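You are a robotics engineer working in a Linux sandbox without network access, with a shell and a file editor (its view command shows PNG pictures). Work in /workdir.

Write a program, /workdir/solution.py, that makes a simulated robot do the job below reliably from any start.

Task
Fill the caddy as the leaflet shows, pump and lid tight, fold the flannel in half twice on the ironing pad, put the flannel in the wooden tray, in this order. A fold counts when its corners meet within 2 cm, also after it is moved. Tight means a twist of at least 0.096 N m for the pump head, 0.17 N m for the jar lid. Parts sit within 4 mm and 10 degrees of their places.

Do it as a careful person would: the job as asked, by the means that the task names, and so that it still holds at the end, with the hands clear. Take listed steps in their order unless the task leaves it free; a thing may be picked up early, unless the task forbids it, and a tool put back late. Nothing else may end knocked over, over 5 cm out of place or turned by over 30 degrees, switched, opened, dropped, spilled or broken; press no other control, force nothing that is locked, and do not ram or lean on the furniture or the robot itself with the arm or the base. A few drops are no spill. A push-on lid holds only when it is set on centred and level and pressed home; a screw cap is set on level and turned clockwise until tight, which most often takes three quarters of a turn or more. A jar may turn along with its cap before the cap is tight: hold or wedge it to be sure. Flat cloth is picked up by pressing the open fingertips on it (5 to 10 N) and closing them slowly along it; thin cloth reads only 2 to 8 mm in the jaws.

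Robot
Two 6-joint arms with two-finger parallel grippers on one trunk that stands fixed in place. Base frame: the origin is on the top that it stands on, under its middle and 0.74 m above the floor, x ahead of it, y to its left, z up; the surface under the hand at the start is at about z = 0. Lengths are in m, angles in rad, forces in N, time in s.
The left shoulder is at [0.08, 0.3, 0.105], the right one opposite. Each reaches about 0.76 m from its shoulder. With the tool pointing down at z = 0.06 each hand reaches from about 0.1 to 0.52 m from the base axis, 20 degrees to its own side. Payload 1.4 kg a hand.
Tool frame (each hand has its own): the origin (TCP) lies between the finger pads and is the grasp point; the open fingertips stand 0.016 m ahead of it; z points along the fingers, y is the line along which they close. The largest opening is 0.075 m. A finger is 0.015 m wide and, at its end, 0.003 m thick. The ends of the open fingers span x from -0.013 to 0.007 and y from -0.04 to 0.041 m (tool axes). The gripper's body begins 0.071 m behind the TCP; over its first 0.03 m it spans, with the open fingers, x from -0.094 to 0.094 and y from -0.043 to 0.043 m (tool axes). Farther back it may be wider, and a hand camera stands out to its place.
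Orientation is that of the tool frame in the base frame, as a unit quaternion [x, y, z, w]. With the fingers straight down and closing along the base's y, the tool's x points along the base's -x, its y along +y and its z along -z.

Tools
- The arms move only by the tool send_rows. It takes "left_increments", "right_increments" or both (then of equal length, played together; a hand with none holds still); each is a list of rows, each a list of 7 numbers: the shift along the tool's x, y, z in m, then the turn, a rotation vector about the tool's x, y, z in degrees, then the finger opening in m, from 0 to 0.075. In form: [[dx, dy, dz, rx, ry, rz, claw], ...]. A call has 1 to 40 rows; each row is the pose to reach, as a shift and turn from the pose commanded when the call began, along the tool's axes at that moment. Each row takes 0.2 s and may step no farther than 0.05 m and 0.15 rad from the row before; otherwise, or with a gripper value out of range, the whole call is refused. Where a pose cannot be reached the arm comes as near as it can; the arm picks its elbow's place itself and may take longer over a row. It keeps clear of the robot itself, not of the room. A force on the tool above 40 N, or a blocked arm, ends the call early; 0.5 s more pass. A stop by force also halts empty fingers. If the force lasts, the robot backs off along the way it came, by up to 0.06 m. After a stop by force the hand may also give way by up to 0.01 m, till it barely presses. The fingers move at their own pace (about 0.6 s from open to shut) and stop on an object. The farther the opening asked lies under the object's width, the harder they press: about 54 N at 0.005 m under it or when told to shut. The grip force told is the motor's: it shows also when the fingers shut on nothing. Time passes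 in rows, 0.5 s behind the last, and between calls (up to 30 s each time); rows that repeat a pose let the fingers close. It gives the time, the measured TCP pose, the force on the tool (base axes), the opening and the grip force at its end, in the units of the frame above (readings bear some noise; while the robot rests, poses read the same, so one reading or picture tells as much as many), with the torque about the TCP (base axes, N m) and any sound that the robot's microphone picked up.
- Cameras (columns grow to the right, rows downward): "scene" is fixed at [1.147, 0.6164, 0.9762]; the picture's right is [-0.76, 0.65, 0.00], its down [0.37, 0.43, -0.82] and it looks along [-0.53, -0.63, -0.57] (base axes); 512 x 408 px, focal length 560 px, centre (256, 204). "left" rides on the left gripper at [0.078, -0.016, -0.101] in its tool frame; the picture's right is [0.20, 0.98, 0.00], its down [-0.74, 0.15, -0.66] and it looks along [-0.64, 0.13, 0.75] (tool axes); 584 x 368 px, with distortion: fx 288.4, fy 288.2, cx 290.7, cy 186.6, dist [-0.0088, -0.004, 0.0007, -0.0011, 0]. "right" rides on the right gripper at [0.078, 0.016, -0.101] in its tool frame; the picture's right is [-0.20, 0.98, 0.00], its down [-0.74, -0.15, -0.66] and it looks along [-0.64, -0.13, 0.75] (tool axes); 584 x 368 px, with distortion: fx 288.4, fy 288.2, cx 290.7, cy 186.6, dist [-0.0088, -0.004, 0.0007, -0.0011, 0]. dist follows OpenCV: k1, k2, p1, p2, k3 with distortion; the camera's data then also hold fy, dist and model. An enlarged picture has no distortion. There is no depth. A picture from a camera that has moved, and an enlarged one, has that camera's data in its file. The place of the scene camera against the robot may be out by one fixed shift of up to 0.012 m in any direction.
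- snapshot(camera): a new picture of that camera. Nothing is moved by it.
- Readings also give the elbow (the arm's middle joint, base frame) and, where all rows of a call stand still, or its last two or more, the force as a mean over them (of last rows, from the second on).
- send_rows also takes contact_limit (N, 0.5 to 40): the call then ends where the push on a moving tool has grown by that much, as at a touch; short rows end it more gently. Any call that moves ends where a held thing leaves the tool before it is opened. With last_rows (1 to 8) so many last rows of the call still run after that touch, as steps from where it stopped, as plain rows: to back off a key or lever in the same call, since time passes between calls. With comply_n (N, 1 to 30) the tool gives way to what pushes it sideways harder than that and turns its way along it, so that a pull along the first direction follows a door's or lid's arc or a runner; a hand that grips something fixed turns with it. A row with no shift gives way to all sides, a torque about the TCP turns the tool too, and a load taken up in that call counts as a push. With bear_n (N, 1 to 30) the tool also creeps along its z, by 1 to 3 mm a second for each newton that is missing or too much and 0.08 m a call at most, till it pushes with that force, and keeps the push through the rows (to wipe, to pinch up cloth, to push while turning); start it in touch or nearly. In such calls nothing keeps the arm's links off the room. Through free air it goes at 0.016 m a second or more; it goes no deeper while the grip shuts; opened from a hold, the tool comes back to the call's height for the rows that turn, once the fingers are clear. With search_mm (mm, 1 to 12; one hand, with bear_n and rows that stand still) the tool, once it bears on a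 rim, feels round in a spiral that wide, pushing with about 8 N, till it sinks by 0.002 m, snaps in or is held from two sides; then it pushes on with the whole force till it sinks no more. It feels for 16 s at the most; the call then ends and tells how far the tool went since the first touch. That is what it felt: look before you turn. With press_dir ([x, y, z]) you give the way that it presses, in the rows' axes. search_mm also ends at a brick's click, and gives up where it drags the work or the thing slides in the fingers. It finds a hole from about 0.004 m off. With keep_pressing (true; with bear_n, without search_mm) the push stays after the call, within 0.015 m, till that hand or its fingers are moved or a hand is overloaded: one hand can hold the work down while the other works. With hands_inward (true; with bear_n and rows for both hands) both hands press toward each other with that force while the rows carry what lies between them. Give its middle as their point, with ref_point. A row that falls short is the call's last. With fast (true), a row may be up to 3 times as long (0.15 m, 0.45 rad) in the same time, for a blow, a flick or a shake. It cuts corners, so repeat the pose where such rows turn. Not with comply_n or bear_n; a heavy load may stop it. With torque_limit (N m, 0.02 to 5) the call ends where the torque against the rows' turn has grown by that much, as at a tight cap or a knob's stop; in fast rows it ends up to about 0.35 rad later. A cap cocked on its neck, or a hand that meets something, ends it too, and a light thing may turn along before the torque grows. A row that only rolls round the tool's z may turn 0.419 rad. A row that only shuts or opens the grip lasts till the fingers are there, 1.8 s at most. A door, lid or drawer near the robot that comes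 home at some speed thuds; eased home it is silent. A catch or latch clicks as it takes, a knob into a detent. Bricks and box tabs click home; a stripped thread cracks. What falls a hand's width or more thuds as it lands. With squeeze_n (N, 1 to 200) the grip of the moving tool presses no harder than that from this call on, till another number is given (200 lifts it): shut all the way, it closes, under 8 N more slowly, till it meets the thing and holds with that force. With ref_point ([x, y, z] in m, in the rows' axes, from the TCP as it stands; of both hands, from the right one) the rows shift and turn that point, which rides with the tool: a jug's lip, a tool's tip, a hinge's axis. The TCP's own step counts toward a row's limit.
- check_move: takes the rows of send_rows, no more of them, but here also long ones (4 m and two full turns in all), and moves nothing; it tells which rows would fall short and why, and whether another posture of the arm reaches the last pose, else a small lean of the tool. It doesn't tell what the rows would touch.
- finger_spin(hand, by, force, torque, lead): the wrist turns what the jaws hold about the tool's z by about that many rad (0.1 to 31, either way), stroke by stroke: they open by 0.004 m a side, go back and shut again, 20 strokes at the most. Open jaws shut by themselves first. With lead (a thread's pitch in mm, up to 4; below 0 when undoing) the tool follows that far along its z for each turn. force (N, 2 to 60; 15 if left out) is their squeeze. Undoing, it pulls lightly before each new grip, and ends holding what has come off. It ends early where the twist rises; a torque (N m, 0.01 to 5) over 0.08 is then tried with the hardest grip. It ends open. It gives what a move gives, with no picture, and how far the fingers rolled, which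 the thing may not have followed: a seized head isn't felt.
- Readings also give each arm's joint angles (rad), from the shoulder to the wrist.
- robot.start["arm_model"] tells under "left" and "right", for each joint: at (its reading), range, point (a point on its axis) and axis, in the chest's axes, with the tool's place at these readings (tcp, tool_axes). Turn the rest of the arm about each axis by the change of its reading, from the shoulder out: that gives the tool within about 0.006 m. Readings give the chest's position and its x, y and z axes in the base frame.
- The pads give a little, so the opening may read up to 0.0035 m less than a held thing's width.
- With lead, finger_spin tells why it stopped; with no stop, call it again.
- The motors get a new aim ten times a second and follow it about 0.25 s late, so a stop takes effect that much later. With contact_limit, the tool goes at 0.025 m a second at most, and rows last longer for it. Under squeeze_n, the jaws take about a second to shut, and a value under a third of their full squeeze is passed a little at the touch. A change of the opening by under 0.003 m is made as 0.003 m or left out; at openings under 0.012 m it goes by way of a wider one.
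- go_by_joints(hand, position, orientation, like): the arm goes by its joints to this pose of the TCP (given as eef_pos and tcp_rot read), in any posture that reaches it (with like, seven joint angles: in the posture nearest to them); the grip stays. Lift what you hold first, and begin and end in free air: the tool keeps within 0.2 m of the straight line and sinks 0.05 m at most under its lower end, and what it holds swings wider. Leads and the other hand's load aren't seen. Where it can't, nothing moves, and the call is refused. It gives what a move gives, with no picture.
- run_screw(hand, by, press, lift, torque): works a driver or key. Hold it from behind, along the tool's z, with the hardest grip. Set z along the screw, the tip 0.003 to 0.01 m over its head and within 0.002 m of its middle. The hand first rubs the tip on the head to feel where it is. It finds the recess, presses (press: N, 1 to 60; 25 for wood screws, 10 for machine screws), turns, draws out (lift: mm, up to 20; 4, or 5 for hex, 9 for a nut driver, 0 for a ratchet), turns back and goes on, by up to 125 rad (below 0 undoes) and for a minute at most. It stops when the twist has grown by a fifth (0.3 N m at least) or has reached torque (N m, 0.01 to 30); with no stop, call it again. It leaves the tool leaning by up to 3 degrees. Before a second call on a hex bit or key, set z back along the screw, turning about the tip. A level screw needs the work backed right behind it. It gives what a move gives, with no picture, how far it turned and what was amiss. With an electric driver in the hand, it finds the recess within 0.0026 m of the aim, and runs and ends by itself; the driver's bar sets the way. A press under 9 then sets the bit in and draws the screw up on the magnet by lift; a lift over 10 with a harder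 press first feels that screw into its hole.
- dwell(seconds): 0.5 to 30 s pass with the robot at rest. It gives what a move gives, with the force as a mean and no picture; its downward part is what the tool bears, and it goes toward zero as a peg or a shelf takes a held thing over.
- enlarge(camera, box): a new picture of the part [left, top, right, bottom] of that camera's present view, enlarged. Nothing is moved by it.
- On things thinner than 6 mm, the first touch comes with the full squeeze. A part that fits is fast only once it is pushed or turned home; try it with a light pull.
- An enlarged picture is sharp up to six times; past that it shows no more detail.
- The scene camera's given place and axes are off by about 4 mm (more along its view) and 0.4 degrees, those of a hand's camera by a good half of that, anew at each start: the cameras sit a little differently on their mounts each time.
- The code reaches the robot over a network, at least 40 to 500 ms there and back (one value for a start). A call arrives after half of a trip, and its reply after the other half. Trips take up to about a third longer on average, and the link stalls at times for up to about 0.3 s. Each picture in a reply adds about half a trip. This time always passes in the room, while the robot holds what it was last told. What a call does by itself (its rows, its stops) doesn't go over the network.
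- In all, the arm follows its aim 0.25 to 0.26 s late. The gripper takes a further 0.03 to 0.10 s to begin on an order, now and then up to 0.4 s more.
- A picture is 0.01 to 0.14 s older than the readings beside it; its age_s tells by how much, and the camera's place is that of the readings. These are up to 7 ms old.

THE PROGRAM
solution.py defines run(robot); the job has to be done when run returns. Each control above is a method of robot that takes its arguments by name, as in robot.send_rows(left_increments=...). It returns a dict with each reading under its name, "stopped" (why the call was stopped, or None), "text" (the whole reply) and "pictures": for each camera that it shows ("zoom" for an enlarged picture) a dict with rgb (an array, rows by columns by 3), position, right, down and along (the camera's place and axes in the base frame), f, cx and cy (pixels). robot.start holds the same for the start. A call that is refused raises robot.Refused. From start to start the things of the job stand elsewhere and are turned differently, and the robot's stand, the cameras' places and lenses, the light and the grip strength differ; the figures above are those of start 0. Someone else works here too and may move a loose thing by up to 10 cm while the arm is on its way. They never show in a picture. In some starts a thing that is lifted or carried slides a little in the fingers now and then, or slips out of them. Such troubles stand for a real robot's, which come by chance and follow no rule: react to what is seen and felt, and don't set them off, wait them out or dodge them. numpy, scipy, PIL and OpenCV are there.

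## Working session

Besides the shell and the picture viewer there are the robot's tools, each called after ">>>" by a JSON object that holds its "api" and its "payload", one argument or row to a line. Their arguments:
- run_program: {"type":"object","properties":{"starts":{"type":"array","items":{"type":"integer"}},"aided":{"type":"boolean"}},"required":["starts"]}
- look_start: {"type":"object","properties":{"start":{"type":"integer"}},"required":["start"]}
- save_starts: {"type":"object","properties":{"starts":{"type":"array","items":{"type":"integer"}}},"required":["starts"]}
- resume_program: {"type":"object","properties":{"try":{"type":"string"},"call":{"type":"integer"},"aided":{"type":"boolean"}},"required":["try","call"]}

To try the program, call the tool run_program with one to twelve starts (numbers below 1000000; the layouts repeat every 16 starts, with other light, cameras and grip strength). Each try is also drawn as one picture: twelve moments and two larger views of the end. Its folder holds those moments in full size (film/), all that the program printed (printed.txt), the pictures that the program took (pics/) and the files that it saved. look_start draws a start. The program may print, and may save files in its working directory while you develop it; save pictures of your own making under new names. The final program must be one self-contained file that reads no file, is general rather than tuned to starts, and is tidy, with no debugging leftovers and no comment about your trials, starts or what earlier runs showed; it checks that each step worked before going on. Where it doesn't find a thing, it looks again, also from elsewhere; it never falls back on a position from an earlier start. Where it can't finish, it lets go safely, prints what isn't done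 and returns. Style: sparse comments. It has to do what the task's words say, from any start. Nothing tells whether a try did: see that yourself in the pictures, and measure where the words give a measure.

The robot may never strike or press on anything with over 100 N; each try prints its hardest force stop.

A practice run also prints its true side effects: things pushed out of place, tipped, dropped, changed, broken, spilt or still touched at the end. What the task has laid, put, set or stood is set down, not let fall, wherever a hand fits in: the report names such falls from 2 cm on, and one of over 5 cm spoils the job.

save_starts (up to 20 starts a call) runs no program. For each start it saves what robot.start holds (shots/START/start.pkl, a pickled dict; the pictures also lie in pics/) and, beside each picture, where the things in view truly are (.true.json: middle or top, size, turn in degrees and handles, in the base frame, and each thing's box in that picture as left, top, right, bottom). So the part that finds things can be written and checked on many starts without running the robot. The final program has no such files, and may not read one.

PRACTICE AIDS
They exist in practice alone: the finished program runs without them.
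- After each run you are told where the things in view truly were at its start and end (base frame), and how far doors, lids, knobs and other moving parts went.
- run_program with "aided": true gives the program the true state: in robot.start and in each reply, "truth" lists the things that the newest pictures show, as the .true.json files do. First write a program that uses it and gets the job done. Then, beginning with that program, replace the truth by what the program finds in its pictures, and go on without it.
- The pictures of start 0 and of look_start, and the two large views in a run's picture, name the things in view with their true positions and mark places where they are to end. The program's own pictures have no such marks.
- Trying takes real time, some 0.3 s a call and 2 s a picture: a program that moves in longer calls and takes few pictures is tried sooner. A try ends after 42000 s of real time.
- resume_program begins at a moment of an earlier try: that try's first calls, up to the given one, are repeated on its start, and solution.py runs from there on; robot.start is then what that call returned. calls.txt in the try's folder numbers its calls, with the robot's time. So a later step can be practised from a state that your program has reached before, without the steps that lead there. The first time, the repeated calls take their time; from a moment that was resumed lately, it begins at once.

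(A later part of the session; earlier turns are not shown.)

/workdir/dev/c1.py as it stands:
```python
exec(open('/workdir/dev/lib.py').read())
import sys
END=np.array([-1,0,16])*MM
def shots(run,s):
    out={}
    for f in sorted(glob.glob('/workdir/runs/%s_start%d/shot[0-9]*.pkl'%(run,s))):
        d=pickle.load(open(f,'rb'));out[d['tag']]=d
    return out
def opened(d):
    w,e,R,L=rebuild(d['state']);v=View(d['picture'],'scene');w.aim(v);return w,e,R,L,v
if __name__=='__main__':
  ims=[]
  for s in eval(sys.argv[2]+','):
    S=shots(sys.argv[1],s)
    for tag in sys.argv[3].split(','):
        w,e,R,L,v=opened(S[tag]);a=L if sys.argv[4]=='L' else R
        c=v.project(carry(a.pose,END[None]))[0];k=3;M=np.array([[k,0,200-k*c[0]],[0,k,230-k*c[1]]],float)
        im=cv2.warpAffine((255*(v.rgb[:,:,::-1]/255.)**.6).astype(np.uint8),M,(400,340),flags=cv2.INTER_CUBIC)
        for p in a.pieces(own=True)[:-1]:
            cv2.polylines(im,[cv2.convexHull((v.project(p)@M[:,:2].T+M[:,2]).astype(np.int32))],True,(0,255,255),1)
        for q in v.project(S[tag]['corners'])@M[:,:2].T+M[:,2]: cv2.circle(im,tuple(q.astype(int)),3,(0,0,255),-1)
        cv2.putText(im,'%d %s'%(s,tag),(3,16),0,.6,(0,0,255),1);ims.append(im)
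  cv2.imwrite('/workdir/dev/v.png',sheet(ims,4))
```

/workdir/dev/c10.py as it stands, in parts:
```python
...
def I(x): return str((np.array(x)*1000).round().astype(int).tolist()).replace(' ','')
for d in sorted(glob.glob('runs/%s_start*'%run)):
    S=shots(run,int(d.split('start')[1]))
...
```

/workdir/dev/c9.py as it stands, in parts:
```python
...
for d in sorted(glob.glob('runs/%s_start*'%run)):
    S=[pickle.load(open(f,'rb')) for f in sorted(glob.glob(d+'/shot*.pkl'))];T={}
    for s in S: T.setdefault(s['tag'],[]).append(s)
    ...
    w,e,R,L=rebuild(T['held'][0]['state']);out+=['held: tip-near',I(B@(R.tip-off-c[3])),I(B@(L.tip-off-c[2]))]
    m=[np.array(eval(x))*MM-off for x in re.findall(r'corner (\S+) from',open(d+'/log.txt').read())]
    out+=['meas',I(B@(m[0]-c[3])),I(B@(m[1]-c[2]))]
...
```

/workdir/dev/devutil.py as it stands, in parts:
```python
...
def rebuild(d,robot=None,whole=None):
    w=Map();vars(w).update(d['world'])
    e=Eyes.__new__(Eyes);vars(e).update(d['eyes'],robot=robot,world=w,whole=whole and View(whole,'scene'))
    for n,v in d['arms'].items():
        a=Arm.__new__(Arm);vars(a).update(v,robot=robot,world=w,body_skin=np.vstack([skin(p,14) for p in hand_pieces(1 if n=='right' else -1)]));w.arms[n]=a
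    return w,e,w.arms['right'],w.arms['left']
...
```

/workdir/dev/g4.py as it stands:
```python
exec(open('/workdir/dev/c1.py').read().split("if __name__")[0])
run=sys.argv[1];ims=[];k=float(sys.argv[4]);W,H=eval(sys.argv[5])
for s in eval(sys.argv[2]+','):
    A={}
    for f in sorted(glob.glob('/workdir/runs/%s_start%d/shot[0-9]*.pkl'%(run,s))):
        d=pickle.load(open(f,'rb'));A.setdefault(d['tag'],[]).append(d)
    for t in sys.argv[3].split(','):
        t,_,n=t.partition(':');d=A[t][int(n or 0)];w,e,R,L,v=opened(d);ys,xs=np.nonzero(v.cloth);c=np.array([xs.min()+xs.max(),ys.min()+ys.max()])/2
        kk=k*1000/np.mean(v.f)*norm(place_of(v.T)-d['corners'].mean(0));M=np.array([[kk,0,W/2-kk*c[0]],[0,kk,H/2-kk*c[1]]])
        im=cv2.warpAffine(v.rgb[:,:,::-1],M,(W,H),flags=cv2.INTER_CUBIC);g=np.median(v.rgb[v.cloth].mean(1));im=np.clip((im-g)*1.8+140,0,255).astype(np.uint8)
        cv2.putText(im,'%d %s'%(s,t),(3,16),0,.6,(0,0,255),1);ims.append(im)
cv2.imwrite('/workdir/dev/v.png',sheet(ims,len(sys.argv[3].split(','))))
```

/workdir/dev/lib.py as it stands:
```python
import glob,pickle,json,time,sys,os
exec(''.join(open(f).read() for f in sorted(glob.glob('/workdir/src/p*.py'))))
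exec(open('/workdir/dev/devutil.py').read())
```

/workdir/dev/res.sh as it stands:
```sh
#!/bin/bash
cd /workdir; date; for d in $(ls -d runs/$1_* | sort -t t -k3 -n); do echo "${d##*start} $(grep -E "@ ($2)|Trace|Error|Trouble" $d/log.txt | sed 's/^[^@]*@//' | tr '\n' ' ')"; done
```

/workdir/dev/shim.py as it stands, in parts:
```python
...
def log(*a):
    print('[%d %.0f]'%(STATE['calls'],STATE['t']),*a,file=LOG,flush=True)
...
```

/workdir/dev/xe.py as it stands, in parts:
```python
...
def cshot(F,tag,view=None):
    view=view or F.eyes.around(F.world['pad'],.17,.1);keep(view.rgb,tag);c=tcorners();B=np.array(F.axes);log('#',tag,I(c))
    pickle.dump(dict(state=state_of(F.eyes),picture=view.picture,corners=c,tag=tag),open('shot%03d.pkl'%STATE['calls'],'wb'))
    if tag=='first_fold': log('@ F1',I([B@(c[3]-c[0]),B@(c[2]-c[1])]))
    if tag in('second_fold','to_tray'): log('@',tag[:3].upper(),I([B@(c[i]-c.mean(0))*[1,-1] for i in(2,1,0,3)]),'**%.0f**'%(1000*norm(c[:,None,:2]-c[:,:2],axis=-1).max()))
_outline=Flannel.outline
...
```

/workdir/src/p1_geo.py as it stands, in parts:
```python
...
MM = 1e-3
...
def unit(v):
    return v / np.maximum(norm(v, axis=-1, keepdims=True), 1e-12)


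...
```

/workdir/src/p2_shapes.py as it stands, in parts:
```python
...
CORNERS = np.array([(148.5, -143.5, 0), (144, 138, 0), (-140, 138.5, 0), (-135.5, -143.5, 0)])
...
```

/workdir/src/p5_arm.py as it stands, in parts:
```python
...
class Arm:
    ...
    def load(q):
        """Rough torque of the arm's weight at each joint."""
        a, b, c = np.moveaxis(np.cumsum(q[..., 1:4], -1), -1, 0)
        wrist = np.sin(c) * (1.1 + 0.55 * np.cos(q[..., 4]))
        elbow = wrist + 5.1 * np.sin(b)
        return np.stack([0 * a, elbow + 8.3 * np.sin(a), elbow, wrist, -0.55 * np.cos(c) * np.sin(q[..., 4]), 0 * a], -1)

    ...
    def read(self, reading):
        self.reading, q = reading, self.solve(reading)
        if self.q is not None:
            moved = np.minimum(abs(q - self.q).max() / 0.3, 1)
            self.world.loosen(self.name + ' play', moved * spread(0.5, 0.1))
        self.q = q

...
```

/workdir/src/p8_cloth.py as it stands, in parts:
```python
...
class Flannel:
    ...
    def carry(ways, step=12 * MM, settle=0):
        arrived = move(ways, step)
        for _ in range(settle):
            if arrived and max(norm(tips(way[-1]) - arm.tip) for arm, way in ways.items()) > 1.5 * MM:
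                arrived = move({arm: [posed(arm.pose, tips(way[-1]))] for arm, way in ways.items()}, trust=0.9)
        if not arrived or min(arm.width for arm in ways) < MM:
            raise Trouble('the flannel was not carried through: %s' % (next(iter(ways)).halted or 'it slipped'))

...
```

>>> {"api": "run_program", "payload": {
  "starts": [49,50,67,68,70,73,75,76,77,79],
  "aided": true
}}

```text
start 49: the program ran to its end; ended at 150 s after 97 calls; force stops 0; side effects: none; picture: runs/030_start49/film.png
truly, at the start (base frame, m): dispenser bottle middle [0.283, -0.778, 0.049], turned 113.0 degrees; hand cream jar middle [0.275, -0.604, 0.021], turned 82.0 degrees; tealight holder middle [0.37, -0.695, 0.017], turned 90.0 degrees; red tealight middle [0.434, -0.636, 0.008], turned 73.0 degrees; amber glass shade middle [0.367, -0.556, 0.028], turned 75.0 degrees; soap dish middle [0.455, -0.785, 0.008], turned 179.0 degrees; slatted soap rest middle [0.285, -0.522, 0.008], turned 90.0 degrees; honey soap middle [0.448, -0.557, 0.011], turned -158.0 degrees; pump head middle [0.301, -0.697, 0.051], turned 98.0 degrees; jar lid middle [0.382, -0.774, 0.007], turned 91.0 degrees; flannel middle [0.297, -0.3, 0.025], its own corners [[0.462, -0.425, 0.026], [0.424, -0.146, 0.027], [0.142, -0.18, 0.025], [0.181, -0.459, 0.025]], 100% lying open; ironing pad top [0.299, -0.301, 0.022], turned 95.0 degrees; wooden tray top [0.23, 0.028, 0.005], turned 89.0 degrees; bamboo caddy middle [0.18, -0.665, 0.009], turned 90.0 degrees; caddy leaflet middle [-0.06, -0.607, 0.133], turned 81.0 degrees; pump block middle [0.295, -0.698, 0.027], turned 98.0 degrees
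truly, at the end (base frame, m): dispenser bottle middle [0.283, -0.778, 0.049], turned 113.0 degrees; hand cream jar middle [0.275, -0.604, 0.021], turned 82.0 degrees; tealight holder middle [0.37, -0.695, 0.017], turned 90.0 degrees; red tealight middle [0.434, -0.636, 0.008], turned 73.0 degrees; amber glass shade middle [0.367, -0.556, 0.028], turned 75.0 degrees; soap dish middle [0.455, -0.785, 0.008], turned 179.0 degrees; slatted soap rest middle [0.285, -0.522, 0.008], turned 90.0 degrees; honey soap middle [0.448, -0.557, 0.011], turned -158.0 degrees; pump head middle [0.301, -0.697, 0.051], turned 98.0 degrees; jar lid middle [0.382, -0.774, 0.007], turned 91.0 degrees; flannel middle [0.223, 0.032, 0.022], its own corners [[0.166, 0.115, 0.016], [0.184, 0.108, 0.015], [0.189, 0.108, 0.008], [0.16, 0.096, 0.026]], 27% lying open; ironing pad top [0.299, -0.301, 0.022], turned 95.0 degrees; ironing pad middle [0.299, -0.301, 0.011], turned 95.0 degrees; wooden tray middle [0.23, 0.028, 0.015], turned 89.0 degrees; bamboo caddy middle [0.18, -0.665, 0.009], turned 90.0 degrees; caddy leaflet middle [-0.06, -0.607, 0.133], turned 81.0 degrees

start 50: the program ran to its end; ended at 166 s after 95 calls; force stops 0; side effects: none; picture: runs/030_start50/film.png
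truly, at the start (base frame, m): dispenser bottle middle [0.325, -0.729, 0.049], turned 102.0 degrees; hand cream jar middle [0.349, -0.558, 0.021], turned 85.0 degrees; tealight holder middle [0.42, -0.645, 0.017], turned 90.0 degrees; red tealight middle [0.42, -0.585, 0.008], turned 90.0 degrees; amber glass shade middle [0.433, -0.519, 0.028], turned 72.0 degrees; soap dish middle [0.504, -0.678, 0.008], turned 171.0 degrees; slatted soap rest middle [0.344, -0.487, 0.008], turned 85.0 degrees; honey soap middle [0.51, -0.549, 0.011], turned -178.0 degrees; pump head middle [0.345, -0.637, 0.051], turned 105.0 degrees; jar lid middle [0.416, -0.758, 0.007], turned 69.0 degrees; flannel middle [0.319, -0.263, 0.025], its own corners [[0.473, -0.4, 0.026], [0.458, -0.119, 0.027], [0.174, -0.13, 0.025], [0.19, -0.411, 0.025]], 100% lying open; ironing pad top [0.321, -0.264, 0.022], turned 91.0 degrees; wooden tray top [0.23, 0.053, 0.005], turned 79.0 degrees; bamboo caddy middle [0.23, -0.615, 0.009], turned 90.0 degrees; pump block middle [0.339, -0.638, 0.027], turned 105.0 degrees; caddy leaflet middle [-0.012, -0.643, 0.133], turned 91.0 degrees
truly, at the end (base frame, m): dispenser bottle middle [0.325, -0.729, 0.049], turned 102.0 degrees; hand cream jar middle [0.349, -0.558, 0.021], turned 85.0 degrees; tealight holder middle [0.42, -0.645, 0.017], turned 90.0 degrees; red tealight middle [0.42, -0.585, 0.008], turned 90.0 degrees; amber glass shade middle [0.433, -0.519, 0.028], turned 72.0 degrees; soap dish middle [0.504, -0.678, 0.008], turned 171.0 degrees; slatted soap rest middle [0.344, -0.487, 0.008], turned 85.0 degrees; honey soap middle [0.51, -0.549, 0.011], turned -178.0 degrees; pump head middle [0.345, -0.637, 0.051], turned 105.0 degrees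; jar lid middle [0.416, -0.758, 0.007], turned 69.0 degrees; flannel middle [0.214, 0.041, 0.023], its own corners [[0.16, 0.126, 0.021], [0.185, 0.124, 0.031], [0.188, 0.113, 0.008], [0.158, 0.109, 0.032]], 27% lying open; ironing pad top [0.321, -0.264, 0.022], turned 91.0 degrees; ironing pad middle [0.321, -0.264, 0.011], turned 91.0 degrees; wooden tray middle [0.23, 0.053, 0.015], turned 79.0 degrees; bamboo caddy middle [0.23, -0.615, 0.009], turned 90.0 degrees; pump block middle [0.339, -0.638, 0.027], turned 105.0 degrees

start 67: the program ran to its end; ended at 144 s after 95 calls; force stops 0; side effects: none; picture: runs/030_start67/film.png
truly, at the start (base frame, m): dispenser bottle middle [0.351, -0.719, 0.049], turned 86.0 degrees; hand cream jar middle [0.326, -0.539, 0.021], turned 94.0 degrees; tealight holder middle [0.42, -0.645, 0.017], turned 90.0 degrees; red tealight middle [0.42, -0.585, 0.008], turned 90.0 degrees; amber glass shade middle [0.429, -0.517, 0.028], turned 86.0 degrees; soap dish middle [0.497, -0.669, 0.008], turned 178.0 degrees; slatted soap rest middle [0.345, -0.467, 0.008], turned 88.0 degrees; honey soap middle [0.505, -0.552, 0.011], turned 168.0 degrees; pump head middle [0.342, -0.618, 0.051], turned 81.0 degrees; jar lid middle [0.448, -0.753, 0.007], turned 89.0 degrees; flannel middle [0.293, -0.262, 0.025], its own corners [[0.444, -0.402, 0.026], [0.434, -0.121, 0.027], [0.15, -0.127, 0.025], [0.16, -0.408, 0.025]], 100% lying open; ironing pad top [0.294, -0.263, 0.022], turned 90.0 degrees; wooden tray top [0.255, 0.064, 0.005], turned 81.0 degrees; bamboo caddy middle [0.23, -0.615, 0.009], turned 90.0 degrees; pump block middle [0.336, -0.617, 0.027], turned 81.0 degrees; caddy leaflet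 middle [-0.015, -0.64, 0.133], turned 81.0 degrees
truly, at the end (base frame, m): dispenser bottle middle [0.351, -0.719, 0.049], turned 86.0 degrees; hand cream jar middle [0.326, -0.539, 0.021], turned 94.0 degrees; tealight holder middle [0.42, -0.645, 0.017], turned 90.0 degrees; red tealight middle [0.42, -0.585, 0.008], turned 90.0 degrees; amber glass shade middle [0.429, -0.517, 0.028], turned 86.0 degrees; soap dish middle [0.497, -0.669, 0.008], turned 178.0 degrees; slatted soap rest middle [0.345, -0.467, 0.008], turned 88.0 degrees; honey soap middle [0.505, -0.552, 0.011], turned 168.0 degrees; pump head middle [0.342, -0.618, 0.051], turned 81.0 degrees; jar lid middle [0.448, -0.753, 0.007], turned 89.0 degrees; flannel middle [0.235, 0.062, 0.024], its own corners [[0.203, 0.146, 0.035], [0.194, 0.124, 0.039], [0.185, 0.124, 0.011], [0.186, 0.129, 0.054]], 26% lying open; ironing pad top [0.294, -0.263, 0.022], turned 90.0 degrees; wooden tray top [0.255, 0.064, 0.005], turned 81.0 degrees; ironing pad middle [0.294, -0.263, 0.011], turned 90.0 degrees; wooden tray middle [0.255, 0.064, 0.015], turned 81.0 degrees; bamboo caddy middle [0.23, -0.615, 0.009], turned 90.0 degrees

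start 68: the program ran to its end; ended at 141 s after 95 calls; force stops 0; side effects: none; picture: runs/030_start68/film.png
truly, at the start (base frame, m): dispenser bottle middle [0.33, -0.739, 0.049], turned 98.0 degrees; hand cream jar middle [0.321, -0.55, 0.021], turned 84.0 degrees; tealight holder middle [0.414, -0.646, 0.017], turned 94.0 degrees; red tealight middle [0.411, -0.562, 0.008], turned 96.0 degrees; amber glass shade middle [0.42, -0.48, 0.028], turned 79.0 degrees; soap dish middle [0.501, -0.695, 0.008], turned 161.0 degrees; slatted soap rest middle [0.335, -0.472, 0.008], turned 90.0 degrees; honey soap middle [0.505, -0.492, 0.011], turned -162.0 degrees; pump head middle [0.339, -0.631, 0.051], turned 87.0 degrees; jar lid middle [0.413, -0.769, 0.007], turned 82.0 degrees; flannel middle [0.31, -0.254, 0.025], its own corners [[0.457, -0.399, 0.026], [0.455, -0.118, 0.027], [0.172, -0.114, 0.025], [0.173, -0.396, 0.025]], 100% lying open; ironing pad top [0.311, -0.255, 0.022], turned 88.0 degrees; wooden tray top [0.363, 0.072, 0.005], turned 78.0 degrees; bamboo caddy middle [0.23, -0.615, 0.009], turned 90.0 degrees; caddy leaflet middle [0.022, -0.671, 0.133], turned 99.0 degrees; pump block middle [0.333, -0.63, 0.027], turned 87.0 degrees
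truly, at the end (base frame, m): dispenser bottle middle [0.33, -0.739, 0.049], turned 98.0 degrees; hand cream jar middle [0.321, -0.55, 0.021], turned 84.0 degrees; tealight holder middle [0.414, -0.646, 0.017], turned 94.0 degrees; red tealight middle [0.411, -0.562, 0.008], turned 96.0 degrees; amber glass shade middle [0.42, -0.48, 0.028], turned 79.0 degrees; soap dish middle [0.501, -0.695, 0.008], turned 161.0 degrees; slatted soap rest middle [0.335, -0.472, 0.008], turned 90.0 degrees; honey soap middle [0.505, -0.492, 0.011], turned -162.0 degrees; pump head middle [0.339, -0.631, 0.051], turned 87.0 degrees; jar lid middle [0.413, -0.769, 0.007], turned 82.0 degrees; flannel middle [0.357, 0.077, 0.02], its own corners [[0.317, 0.168, 0.015], [0.333, 0.158, 0.013], [0.332, 0.156, 0.008], [0.307, 0.153, 0.028]], 27% lying open; ironing pad top [0.311, -0.256, 0.022], turned 88.0 degrees; wooden tray top [0.363, 0.072, 0.005], turned 78.0 degrees; ironing pad middle [0.311, -0.256, 0.011], turned 88.0 degrees; wooden tray middle [0.363, 0.072, 0.015], turned 78.0 degrees; bamboo caddy middle [0.23, -0.615, 0.009], turned 90.0 degrees

start 70: the program ran to its end; ended at 156 s after 96 calls; force stops 0; side effects: none; picture: runs/030_start70/film.png
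truly, at the start (base frame, m): dispenser bottle middle [0.325, -0.703, 0.049], turned 98.0 degrees; hand cream jar middle [0.335, -0.545, 0.021], turned 90.0 degrees; tealight holder middle [0.416, -0.648, 0.017], turned 94.0 degrees; red tealight middle [0.46, -0.57, 0.008], turned 87.0 degrees; amber glass shade middle [0.431, -0.503, 0.028], turned 94.0 degrees; soap dish middle [0.505, -0.705, 0.008], turned -176.0 degrees; slatted soap rest middle [0.351, -0.48, 0.008], turned 89.0 degrees; honey soap middle [0.505, -0.487, 0.011], turned -163.0 degrees; pump head middle [0.327, -0.621, 0.051], turned 89.0 degrees; jar lid middle [0.415, -0.758, 0.007], turned 102.0 degrees; flannel middle [0.305, -0.259, 0.025], its own corners [[0.457, -0.4, 0.026], [0.447, -0.119, 0.027], [0.163, -0.124, 0.025], [0.173, -0.405, 0.025]], 100% lying open; ironing pad top [0.307, -0.261, 0.022], turned 90.0 degrees; wooden tray top [0.304, 0.09, 0.005], turned 118.0 degrees; bamboo caddy middle [0.23, -0.615, 0.009], turned 90.0 degrees; pump block middle [0.321, -0.621, 0.027], turned 89.0 degrees; caddy leaflet middle [0.065, -0.688, 0.133], turned 89.0 degrees
truly, at the end (base frame, m): dispenser bottle middle [0.325, -0.703, 0.049], turned 98.0 degrees; hand cream jar middle [0.335, -0.545, 0.021], turned 90.0 degrees; tealight holder middle [0.416, -0.648, 0.017], turned 94.0 degrees; red tealight middle [0.46, -0.57, 0.008], turned 87.0 degrees; amber glass shade middle [0.431, -0.503, 0.028], turned 94.0 degrees; soap dish middle [0.505, -0.705, 0.008], turned -176.0 degrees; slatted soap rest middle [0.351, -0.48, 0.008], turned 89.0 degrees; honey soap middle [0.505, -0.487, 0.011], turned -163.0 degrees; pump head middle [0.327, -0.621, 0.051], turned 89.0 degrees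; jar lid middle [0.415, -0.758, 0.007], turned 102.0 degrees; flannel middle [0.298, 0.118, 0.02], its own corners [[0.214, 0.179, 0.013], [0.214, 0.143, 0.008], [0.224, 0.169, 0.008], [0.219, 0.14, 0.029]], 28% lying open; ironing pad top [0.307, -0.209, 0.022], turned 90.0 degrees; wooden tray top [0.308, 0.114, 0.005], turned 115.0 degrees; ironing pad middle [0.307, -0.209, 0.011], turned 90.0 degrees; wooden tray middle [0.308, 0.114, 0.015], turned 115.0 degrees; bamboo caddy middle [0.23, -0.615, 0.009], turned 90.0 degrees

start 73: the program ran to its end; ended at 157 s after 96 calls; force stops 0; side effects: none; picture: runs/030_start73/film.png
truly, at the start (base frame, m): dispenser bottle middle [0.281, -0.802, 0.049], turned 83.0 degrees; hand cream jar middle [0.271, -0.609, 0.021], turned 88.0 degrees; tealight holder middle [0.365, -0.698, 0.017], turned 89.0 degrees; red tealight middle [0.369, -0.622, 0.008], turned 78.0 degrees; amber glass shade middle [0.383, -0.537, 0.028], turned 81.0 degrees; soap dish middle [0.45, -0.766, 0.008], turned 173.0 degrees; slatted soap rest middle [0.281, -0.537, 0.008], turned 84.0 degrees; honey soap middle [0.441, -0.649, 0.011], turned 157.0 degrees; pump head middle [0.292, -0.682, 0.051], turned 92.0 degrees; jar lid middle [0.369, -0.805, 0.007], turned 70.0 degrees; flannel middle [0.312, -0.304, 0.025], its own corners [[0.474, -0.432, 0.026], [0.442, -0.153, 0.027], [0.159, -0.181, 0.025], [0.191, -0.46, 0.025]], 100% lying open; ironing pad top [0.313, -0.305, 0.022], turned 94.0 degrees; wooden tray top [0.19, 0.039, 0.005], turned 94.0 degrees; bamboo caddy middle [0.18, -0.665, 0.009], turned 90.0 degrees; caddy leaflet middle [-0.083, -0.624, 0.133], turned 91.0 degrees; pump block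 middle [0.285, -0.682, 0.027], turned 92.0 degrees
truly, at the end (base frame, m): dispenser bottle middle [0.281, -0.802, 0.049], turned 83.0 degrees; hand cream jar middle [0.271, -0.609, 0.021], turned 88.0 degrees; tealight holder middle [0.365, -0.698, 0.017], turned 89.0 degrees; red tealight middle [0.369, -0.622, 0.008], turned 78.0 degrees; amber glass shade middle [0.383, -0.537, 0.028], turned 81.0 degrees; soap dish middle [0.45, -0.766, 0.008], turned 173.0 degrees; slatted soap rest middle [0.281, -0.537, 0.008], turned 84.0 degrees; honey soap middle [0.441, -0.649, 0.011], turned 157.0 degrees; pump head middle [0.292, -0.682, 0.051], turned 92.0 degrees; jar lid middle [0.369, -0.805, 0.007], turned 70.0 degrees; flannel middle [0.184, 0.024, 0.022], its own corners [[0.113, 0.107, 0.018], [0.15, 0.097, 0.008], [0.131, -0.099, 0.02], [0.118, 0.106, 0.037]], 34% lying open; ironing pad top [0.313, -0.305, 0.022], turned 94.0 degrees; wooden tray top [0.19, 0.039, 0.005], turned 94.0 degrees; ironing pad middle [0.313, -0.305, 0.011], turned 94.0 degrees; wooden tray middle [0.19, 0.039, 0.015], turned 94.0 degrees; bamboo caddy middle [0.18, -0.665, 0.009], turned 90.0 degrees

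start 75: the program ran to its end; ended at 154 s after 94 calls; force stops 0; side effects: none; picture: runs/030_start75/film.png
truly, at the start (base frame, m): dispenser bottle middle [0.325, -0.72, 0.049], turned 103.0 degrees; hand cream jar middle [0.332, -0.559, 0.021], turned 92.0 degrees; tealight holder middle [0.42, -0.645, 0.017], turned 90.0 degrees; red tealight middle [0.42, -0.585, 0.008], turned 90.0 degrees; amber glass shade middle [0.428, -0.519, 0.028], turned 86.0 degrees; soap dish middle [0.499, -0.674, 0.008], turned 168.0 degrees; slatted soap rest middle [0.342, -0.484, 0.008], turned 73.0 degrees; honey soap middle [0.509, -0.532, 0.011], turned 176.0 degrees; pump head middle [0.33, -0.64, 0.051], turned 94.0 degrees; jar lid middle [0.413, -0.727, 0.007], turned 91.0 degrees; flannel middle [0.331, -0.239, 0.025], its own corners [[0.479, -0.384, 0.026], [0.476, -0.102, 0.027], [0.192, -0.101, 0.025], [0.195, -0.382, 0.025]], 100% lying open; ironing pad top [0.332, -0.241, 0.022], turned 88.0 degrees; wooden tray top [0.266, 0.085, 0.005], turned 79.0 degrees; bamboo caddy middle [0.23, -0.615, 0.009], turned 90.0 degrees; caddy leaflet middle [0.048, -0.641, 0.133], turned 92.0 degrees; pump block middle [0.324, -0.641, 0.027], turned 94.0 degrees
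truly, at the end (base frame, m): dispenser bottle middle [0.325, -0.72, 0.049], turned 103.0 degrees; hand cream jar middle [0.332, -0.559, 0.021], turned 92.0 degrees; tealight holder middle [0.42, -0.645, 0.017], turned 90.0 degrees; red tealight middle [0.42, -0.585, 0.008], turned 90.0 degrees; amber glass shade middle [0.428, -0.519, 0.028], turned 86.0 degrees; soap dish middle [0.499, -0.674, 0.008], turned 168.0 degrees; slatted soap rest middle [0.342, -0.484, 0.008], turned 73.0 degrees; honey soap middle [0.509, -0.532, 0.011], turned 176.0 degrees; pump head middle [0.33, -0.64, 0.051], turned 94.0 degrees; jar lid middle [0.413, -0.727, 0.007], turned 91.0 degrees; flannel middle [0.253, 0.098, 0.017], its own corners [[0.213, 0.186, 0.021], [0.204, 0.18, 0.017], [0.209, 0.177, 0.008], [0.211, 0.164, 0.032]], 29% lying open; ironing pad top [0.332, -0.241, 0.022], turned 88.0 degrees; wooden tray top [0.266, 0.085, 0.005], turned 79.0 degrees; ironing pad middle [0.332, -0.241, 0.011], turned 88.0 degrees; wooden tray middle [0.266, 0.085, 0.015], turned 79.0 degrees; bamboo caddy middle [0.23, -0.615, 0.009], turned 90.0 degrees

start 76: the program ran to its end; ended at 170 s after 96 calls; force stops 0; side effects: none; picture: runs/030_start76/film.png
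truly, at the start (base frame, m): dispenser bottle middle [0.296, -0.75, 0.049], turned 95.0 degrees; hand cream jar middle [0.277, -0.589, 0.021], turned 87.0 degrees; tealight holder middle [0.37, -0.695, 0.017], turned 90.0 degrees; red tealight middle [0.465, -0.555, 0.008], turned 90.0 degrees; amber glass shade middle [0.394, -0.552, 0.028], turned 97.0 degrees; soap dish middle [0.447, -0.75, 0.008], turned -168.0 degrees; slatted soap rest middle [0.285, -0.522, 0.008], turned 90.0 degrees; honey soap middle [0.45, -0.641, 0.011], turned 178.0 degrees; pump head middle [0.285, -0.668, 0.051], turned 82.0 degrees; jar lid middle [0.341, -0.822, 0.007], turned 100.0 degrees; flannel middle [0.309, -0.305, 0.025], its own corners [[0.464, -0.442, 0.026], [0.446, -0.161, 0.027], [0.163, -0.174, 0.025], [0.181, -0.455, 0.025]], 100% lying open; ironing pad top [0.31, -0.306, 0.022], turned 91.0 degrees; wooden tray top [0.226, 0.045, 0.005], turned 119.0 degrees; caddy leaflet middle [-0.034, -0.693, 0.133], turned 90.0 degrees; bamboo caddy middle [0.18, -0.665, 0.009], turned 90.0 degrees; pump block middle [0.279, -0.667, 0.027], turned 82.0 degrees
truly, at the end (base frame, m): dispenser bottle middle [0.296, -0.75, 0.049], turned 95.0 degrees; hand cream jar middle [0.277, -0.589, 0.021], turned 87.0 degrees; tealight holder middle [0.37, -0.695, 0.017], turned 90.0 degrees; red tealight middle [0.465, -0.555, 0.008], turned 90.0 degrees; amber glass shade middle [0.394, -0.552, 0.028], turned 97.0 degrees; soap dish middle [0.447, -0.75, 0.008], turned -168.0 degrees; slatted soap rest middle [0.285, -0.522, 0.008], turned 90.0 degrees; honey soap middle [0.45, -0.641, 0.011], turned 178.0 degrees; pump head middle [0.285, -0.668, 0.051], turned 82.0 degrees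; jar lid middle [0.341, -0.822, 0.007], turned 100.0 degrees; flannel middle [0.206, 0.058, 0.018], its own corners [[0.117, 0.096, 0.019], [0.115, 0.089, 0.015], [0.114, 0.075, 0.008], [0.124, 0.077, 0.027]], 29% lying open; ironing pad top [0.31, -0.306, 0.022], turned 91.0 degrees; wooden tray top [0.226, 0.045, 0.005], turned 119.0 degrees; ironing pad middle [0.31, -0.306, 0.011], turned 91.0 degrees; wooden tray middle [0.226, 0.045, 0.015], turned 119.0 degrees; pump block middle [0.279, -0.667, 0.027], turned 82.0 degrees

start 77: the program ran to its end; ended at 145 s after 94 calls; force stops 0; side effects: none; picture: runs/030_start77/film.png
truly, at the start (base frame, m): dispenser bottle middle [0.327, -0.731, 0.049], turned 75.0 degrees; hand cream jar middle [0.342, -0.544, 0.021], turned 77.0 degrees; tealight holder middle [0.42, -0.644, 0.017], turned 90.0 degrees; red tealight middle [0.459, -0.579, 0.008], turned 81.0 degrees; amber glass shade middle [0.416, -0.506, 0.028], turned 93.0 degrees; soap dish middle [0.513, -0.672, 0.008], turned 180.0 degrees; slatted soap rest middle [0.335, -0.472, 0.008], turned 90.0 degrees; honey soap middle [0.494, -0.478, 0.011], turned 160.0 degrees; pump head middle [0.348, -0.644, 0.051], turned 77.0 degrees; jar lid middle [0.429, -0.731, 0.007], turned 112.0 degrees; flannel middle [0.327, -0.246, 0.025], its own corners [[0.476, -0.388, 0.026], [0.469, -0.107, 0.027], [0.186, -0.109, 0.025], [0.193, -0.39, 0.025]], 100% lying open; ironing pad top [0.328, -0.247, 0.022], turned 89.0 degrees; wooden tray top [0.328, 0.091, 0.005], turned 60.0 degrees; bamboo caddy middle [0.23, -0.615, 0.009], turned 90.0 degrees; caddy leaflet middle [0.05, -0.693, 0.133], turned 94.0 degrees; pump block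 middle [0.342, -0.643, 0.027], turned 77.0 degrees
truly, at the end (base frame, m): dispenser bottle middle [0.327, -0.731, 0.049], turned 75.0 degrees; hand cream jar middle [0.342, -0.544, 0.021], turned 77.0 degrees; tealight holder middle [0.42, -0.644, 0.017], turned 90.0 degrees; red tealight middle [0.459, -0.579, 0.008], turned 81.0 degrees; amber glass shade middle [0.416, -0.506, 0.028], turned 93.0 degrees; soap dish middle [0.513, -0.672, 0.008], turned 180.0 degrees; slatted soap rest middle [0.335, -0.472, 0.008], turned 90.0 degrees; honey soap middle [0.494, -0.478, 0.011], turned 160.0 degrees; pump head middle [0.348, -0.644, 0.051], turned 77.0 degrees; jar lid middle [0.429, -0.731, 0.007], turned 112.0 degrees; flannel middle [0.327, 0.1, 0.018], its own corners [[0.307, 0.195, 0.022], [0.316, 0.191, 0.017], [0.319, 0.188, 0.008], [0.294, 0.182, 0.029]], 29% lying open; ironing pad top [0.329, -0.249, 0.022], turned 89.0 degrees; ironing pad middle [0.329, -0.249, 0.011], turned 89.0 degrees; wooden tray middle [0.328, 0.091, 0.015], turned 60.0 degrees; bamboo caddy middle [0.23, -0.615, 0.009], turned 90.0 degrees; pump block middle [0.342, -0.643, 0.027], turned 77.0 degrees

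start 79: the program ran to its end; ended at 164 s after 95 calls; force stops 0; side effects: none; picture: runs/030_start79/film.png
truly, at the start (base frame, m): dispenser bottle middle [0.281, -0.749, 0.049], turned 91.0 degrees; hand cream jar middle [0.273, -0.589, 0.021], turned 89.0 degrees; tealight holder middle [0.364, -0.697, 0.017], turned 86.0 degrees; red tealight middle [0.387, -0.636, 0.008], turned 89.0 degrees; amber glass shade middle [0.378, -0.568, 0.028], turned 98.0 degrees; soap dish middle [0.459, -0.74, 0.008], turned 177.0 degrees; slatted soap rest middle [0.284, -0.525, 0.008], turned 90.0 degrees; honey soap middle [0.449, -0.634, 0.011], turned -171.0 degrees; pump head middle [0.29, -0.666, 0.051], turned 91.0 degrees; jar lid middle [0.372, -0.81, 0.007], turned 58.0 degrees; flannel middle [0.299, -0.311, 0.025], its own corners [[0.455, -0.446, 0.026], [0.435, -0.166, 0.027], [0.152, -0.18, 0.025], [0.171, -0.461, 0.025]], 100% lying open; ironing pad top [0.3, -0.312, 0.022], turned 92.0 degrees; wooden tray top [0.211, 0.019, 0.005], turned 111.0 degrees; caddy leaflet middle [0.008, -0.746, 0.133], turned 91.0 degrees; bamboo caddy middle [0.18, -0.665, 0.009], turned 90.0 degrees; pump block middle [0.283, -0.666, 0.027], turned 91.0 degrees
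truly, at the end (base frame, m): dispenser bottle middle [0.281, -0.749, 0.049], turned 91.0 degrees; hand cream jar middle [0.273, -0.589, 0.021], turned 89.0 degrees; tealight holder middle [0.364, -0.697, 0.017], turned 86.0 degrees; red tealight middle [0.387, -0.636, 0.008], turned 89.0 degrees; amber glass shade middle [0.378, -0.568, 0.028], turned 98.0 degrees; soap dish middle [0.459, -0.74, 0.008], turned 177.0 degrees; slatted soap rest middle [0.284, -0.525, 0.008], turned 90.0 degrees; honey soap middle [0.449, -0.634, 0.011], turned -171.0 degrees; pump head middle [0.29, -0.666, 0.051], turned 91.0 degrees; jar lid middle [0.372, -0.81, 0.007], turned 58.0 degrees; flannel middle [0.191, 0.02, 0.021], its own corners [[0.114, 0.067, 0.019], [0.114, 0.065, 0.013], [0.123, 0.057, 0.008], [0.118, 0.057, 0.049]], 26% lying open; ironing pad top [0.3, -0.312, 0.022], turned 92.0 degrees; wooden tray top [0.211, 0.019, 0.005], turned 111.0 degrees; ironing pad middle [0.3, -0.312, 0.011], turned 92.0 degrees; wooden tray middle [0.211, 0.019, 0.015], turned 111.0 degrees; pump block middle [0.283, -0.666, 0.027], turned 91.0 degrees
```

```bash
cd /workdir; dev/res.sh 030 'V|F1|SEC|TO_|nip|DONE'
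```

```text
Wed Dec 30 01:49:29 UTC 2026
49  V -5  nip l [-16,-27] w5.0  nip r [-21,1] w4.3  F1 [[-4,-5],[-7,13]]  nip r [2,28] w10.9  SEC [[8,-3],[9,2],[-7,-7],[-11,8]] **21**  nip l [2,-48] w12.4  TO_ [[14,-2],[9,-1],[-9,-8],[-15,11]] **31**  DONE 
50  V 0  nip l [-15,-27] w4.6  nip r [-20,1] w4.5  F1 [[8,-11],[-6,7]]  nip r [1,30] w9.0  SEC [[4,-8],[8,-6],[-9,0],[-3,13]] **22**  nip l [0,-38] w9.1  TO_ [[16,2],[11,-8],[-14,-6],[-13,11]] **31**  DONE 
67  V -5  nip l [-16,-26] w5.2  nip r [-19,-1] w4.1  F1 [[0,-5],[-6,11]]  nip r [1,27] w12.9  SEC [[-5,3],[-2,9],[6,-15],[0,3]] **26**  nip l [-1,-37] w10.7  TO_ [[-6,8],[3,6],[8,-17],[-6,3]] **28**  DONE 
68  V 0  nip l [-16,-25] w5.0  nip r [-19,0] w4.1  F1 [[4,-13],[-8,-1]]  nip r [1,30] w11.4  SEC [[6,2],[10,-1],[-7,-7],[-9,7]] **21**  nip l [6,-46] w12.3  TO_ [[10,1],[11,-2],[-7,-8],[-14,9]] **26**  DONE 
70  V 0  nip l [-17,-26] w4.2  nip r [-18,-1] w4.2  F1 [[5,16],[12,37]]  nip r [1,33] w9.9  SEC [[9,-15],[-7,18],[-1,-17],[-1,14]] **37**  nip l [3,-42] w10.9  TO_ [[10,-7],[-10,12],[6,-21],[-6,17]] **39**  DONE 
73  V -5  nip l [-14,-31] w4.3  nip r [-20,1] w4.3  F1 [[9,-9],[2,5]]  nip r [2,28] w8.6  SEC [[7,-3],[5,-1],[-11,-1],[-1,5]] **18**  nip l [0,-38] w9.0  TO_ [[-8,152],[25,-42],[-11,-55],[-6,-54]] **207**  DONE 
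75  V -5  nip l [-16,-25] w5.2  nip r [-19,2] w4.4  F1 [[12,-7],[6,7]]  nip r [1,31] w11.7  SEC [[2,0],[-7,6],[-2,-12],[8,6]] **21**  nip l [2,-39] w13.5  TO_ [[0,0],[-6,-2],[2,-10],[4,12]] **22**  DONE 
76  V 0  nip l [-15,-30] w5.0  nip r [-21,0] w4.1  F1 [[3,-13],[-12,5]]  nip r [2,31] w8.5  SEC [[-6,2],[0,3],[4,-9],[3,4]] **15**  nip l [-4,-41] w15.7  TO_ [[-7,6],[0,-5],[5,-11],[2,9]] **21**  DONE 
77  V -5  nip l [-15,-27] w5.5  nip r [-21,-1] w4.3  F1 [[1,-7],[-4,6]]  nip r [2,38] w7.8  SEC [[4,-5],[6,-1],[-6,-1],[-5,7]] **15**  nip l [7,-46] w12.5  TO_ [[9,-4],[5,-5],[-5,-4],[-9,14]] **26**  DONE 
79  V -5  nip l [-12,-28] w5.3  nip r [-19,0] w4.2  F1 [[7,-7],[-8,10]]  nip r [2,26] w11.9  SEC [[-5,-1],[-1,2],[3,-7],[3,6]] **13**  nip l [5,-40] w13.3  TO_ [[4,6],[-2,-4],[-1,-6],[-1,4]] **13**  DONE 
```

```bash
cd /workdir; cat > dev/c11.py <<'E'
exec(open('/workdir/dev/c1.py').read().split("if __name__")[0])
import re
run=sys.argv[1]
def I(x): return str((np.array(x)*1000).round().astype(int).tolist()).replace(' ','')
for d in sorted(glob.glob('runs/%s_start*'%run)):
    S=[pickle.load(open(f,'rb')) for f in sorted(glob.glob(d+'/shot*.pkl'))];T={}
    for s in S: T.setdefault(s['tag'],[]).append(s)
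    if 'second_fold' not in T: continue
    f=T['flat'][0];w,e,R,L=rebuild(f['state']);off=(carry(w['flannel'],CORNERS*MM).mean(0)-f['corners'].mean(0))*[1,1,0]
    c1=T['first_fold'][0]['corners'];u=unit(np.cross(c1[2]-c1[3],Z));B=np.array([u,np.cross(Z,u)]);out=[d[-2:],'camy %.1f'%w['scene'][1,3]]
    m=[np.array(eval(x))*MM-off for x in re.findall(r'corner (\S+) from',open(d+'/log.txt').read())]
    out+=['ends-L4,L1',I(B@(m[2]-c1[3])),I(B@(m[3]-c1[2]))]
    c=T['held'][1]['corners'];w,e,R,L=rebuild(T['held'][1]['state']);out+=['held tip-L1',I(B@(R.tip-off-c[2])),'L1moved',I(B@(c[2]-c1[2])),'L2-L1',I(B@(c[1]-c[2])),'meas-L1',I(B@(m[4]-c[2]))]
    w,e,R,L=rebuild(T['laid'][1]['state']);c2=T['second_fold'][0]['corners']
    out+=['laid tip-L1',I(B@(R.tip-off-c2[2])),'L3-tip',I(B@(c2[0]-R.tip+off)),'L4-tip',I(B@(c2[3]-R.tip+off)),'L1moved',I(B@(c2[2]-c[2])),'stack meas',I(B@(m[5]-c2.mean(0)))]
    print(*out)
E
python dev/c11.py 030; grep -n "MOVED" runs/030_start70/log.txt | cut -c1-100;  python dev/g4.py 030 49,50,68,73 first_fold,held:1,second_fold,to_tray 1.1 400,300
```

```text
49 camy -1.0 ends-L4,L1 [2,3] [5,-1] held tip-L1 [51,-227] L1moved [-1,-39] L2-L1 [5,-12] meas-L1 [-10,5] laid tip-L1 [41,-41] L3-tip [-56,45] L4-tip [-60,30] L1moved [-1,0] stack meas [-13,-1]
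50 camy -1.6 ends-L4,L1 [-5,1] [7,5] held tip-L1 [45,-237] L1moved [0,-31] L2-L1 [6,-7] meas-L1 [-10,-3] laid tip-L1 [38,-52] L3-tip [-53,44] L4-tip [-47,31] L1moved [0,1] stack meas [-5,4]
67 camy 0.4 ends-L4,L1 [1,6] [6,-2] held tip-L1 [53,-228] L1moved [-2,-38] L2-L1 [5,-11] meas-L1 [7,0] laid tip-L1 [56,-51] L3-tip [-45,69] L4-tip [-51,52] L1moved [0,0] stack meas [-1,0]
68 camy -1.2 ends-L4,L1 [-6,0] [-3,50] held tip-L1 [48,-235] L1moved [-2,-31] L2-L1 [7,-4] meas-L1 [-16,5] laid tip-L1 [33,-33] L3-tip [-46,42] L4-tip [-48,28] L1moved [0,0] stack meas [-12,4]
70 camy -0.8 ends-L4,L1 [-5,-12] [-14,-7] held tip-L1 [40,-242] L1moved [3,-37] L2-L1 [-14,-36] meas-L1 [-14,-7] laid tip-L1 [37,-48] L3-tip [-47,50] L4-tip [-46,19] L1moved [0,0] stack meas [-1,15]
73 camy -1.2 ends-L4,L1 [-10,1] [0,1] held tip-L1 [41,-236] L1moved [-2,-32] L2-L1 [-2,-5] meas-L1 [-14,3] laid tip-L1 [34,-41] L3-tip [-53,40] L4-tip [-42,32] L1moved [0,0] stack meas [-4,-3]
75 camy -0.9 ends-L4,L1 [-12,1] [-4,2] held tip-L1 [42,-235] L1moved [-5,-34] L2-L1 [-6,-8] meas-L1 [-3,3] laid tip-L1 [46,-41] L3-tip [-49,54] L4-tip [-40,35] L1moved [0,0] stack meas [5,5]
76 camy 0.3 ends-L4,L1 [-3,8] [6,2] held tip-L1 [48,-224] L1moved [-1,-39] L2-L1 [10,-5] meas-L1 [6,1] laid tip-L1 [54,-54] L3-tip [-44,65] L4-tip [-45,52] L1moved [0,0] stack meas [0,0]
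77 camy -1.4 ends-L4,L1 [-1,2] [4,1] held tip-L1 [51,-225] L1moved [-3,-42] L2-L1 [4,-9] meas-L1 [-9,1] laid tip-L1 [40,-52] L3-tip [-50,49] L4-tip [-50,41] L1moved [0,0] stack meas [-3,4]
79 camy -0.8 ends-L4,L1 [-6,2] [3,2] held tip-L1 [42,-240] L1moved [1,-28] L2-L1 [8,-10] meas-L1 [4,1] laid tip-L1 [52,-40] L3-tip [-43,46] L4-tip [-43,33] L1moved [0,0] stack meas [2,1]
51:[50 84] look#8 cpu 1.9 MOVED ['tray'] cad8 pad3 lea9 dis4 res9 hol7 tea8 jar6 || cad9 pad5 tra8 l
```

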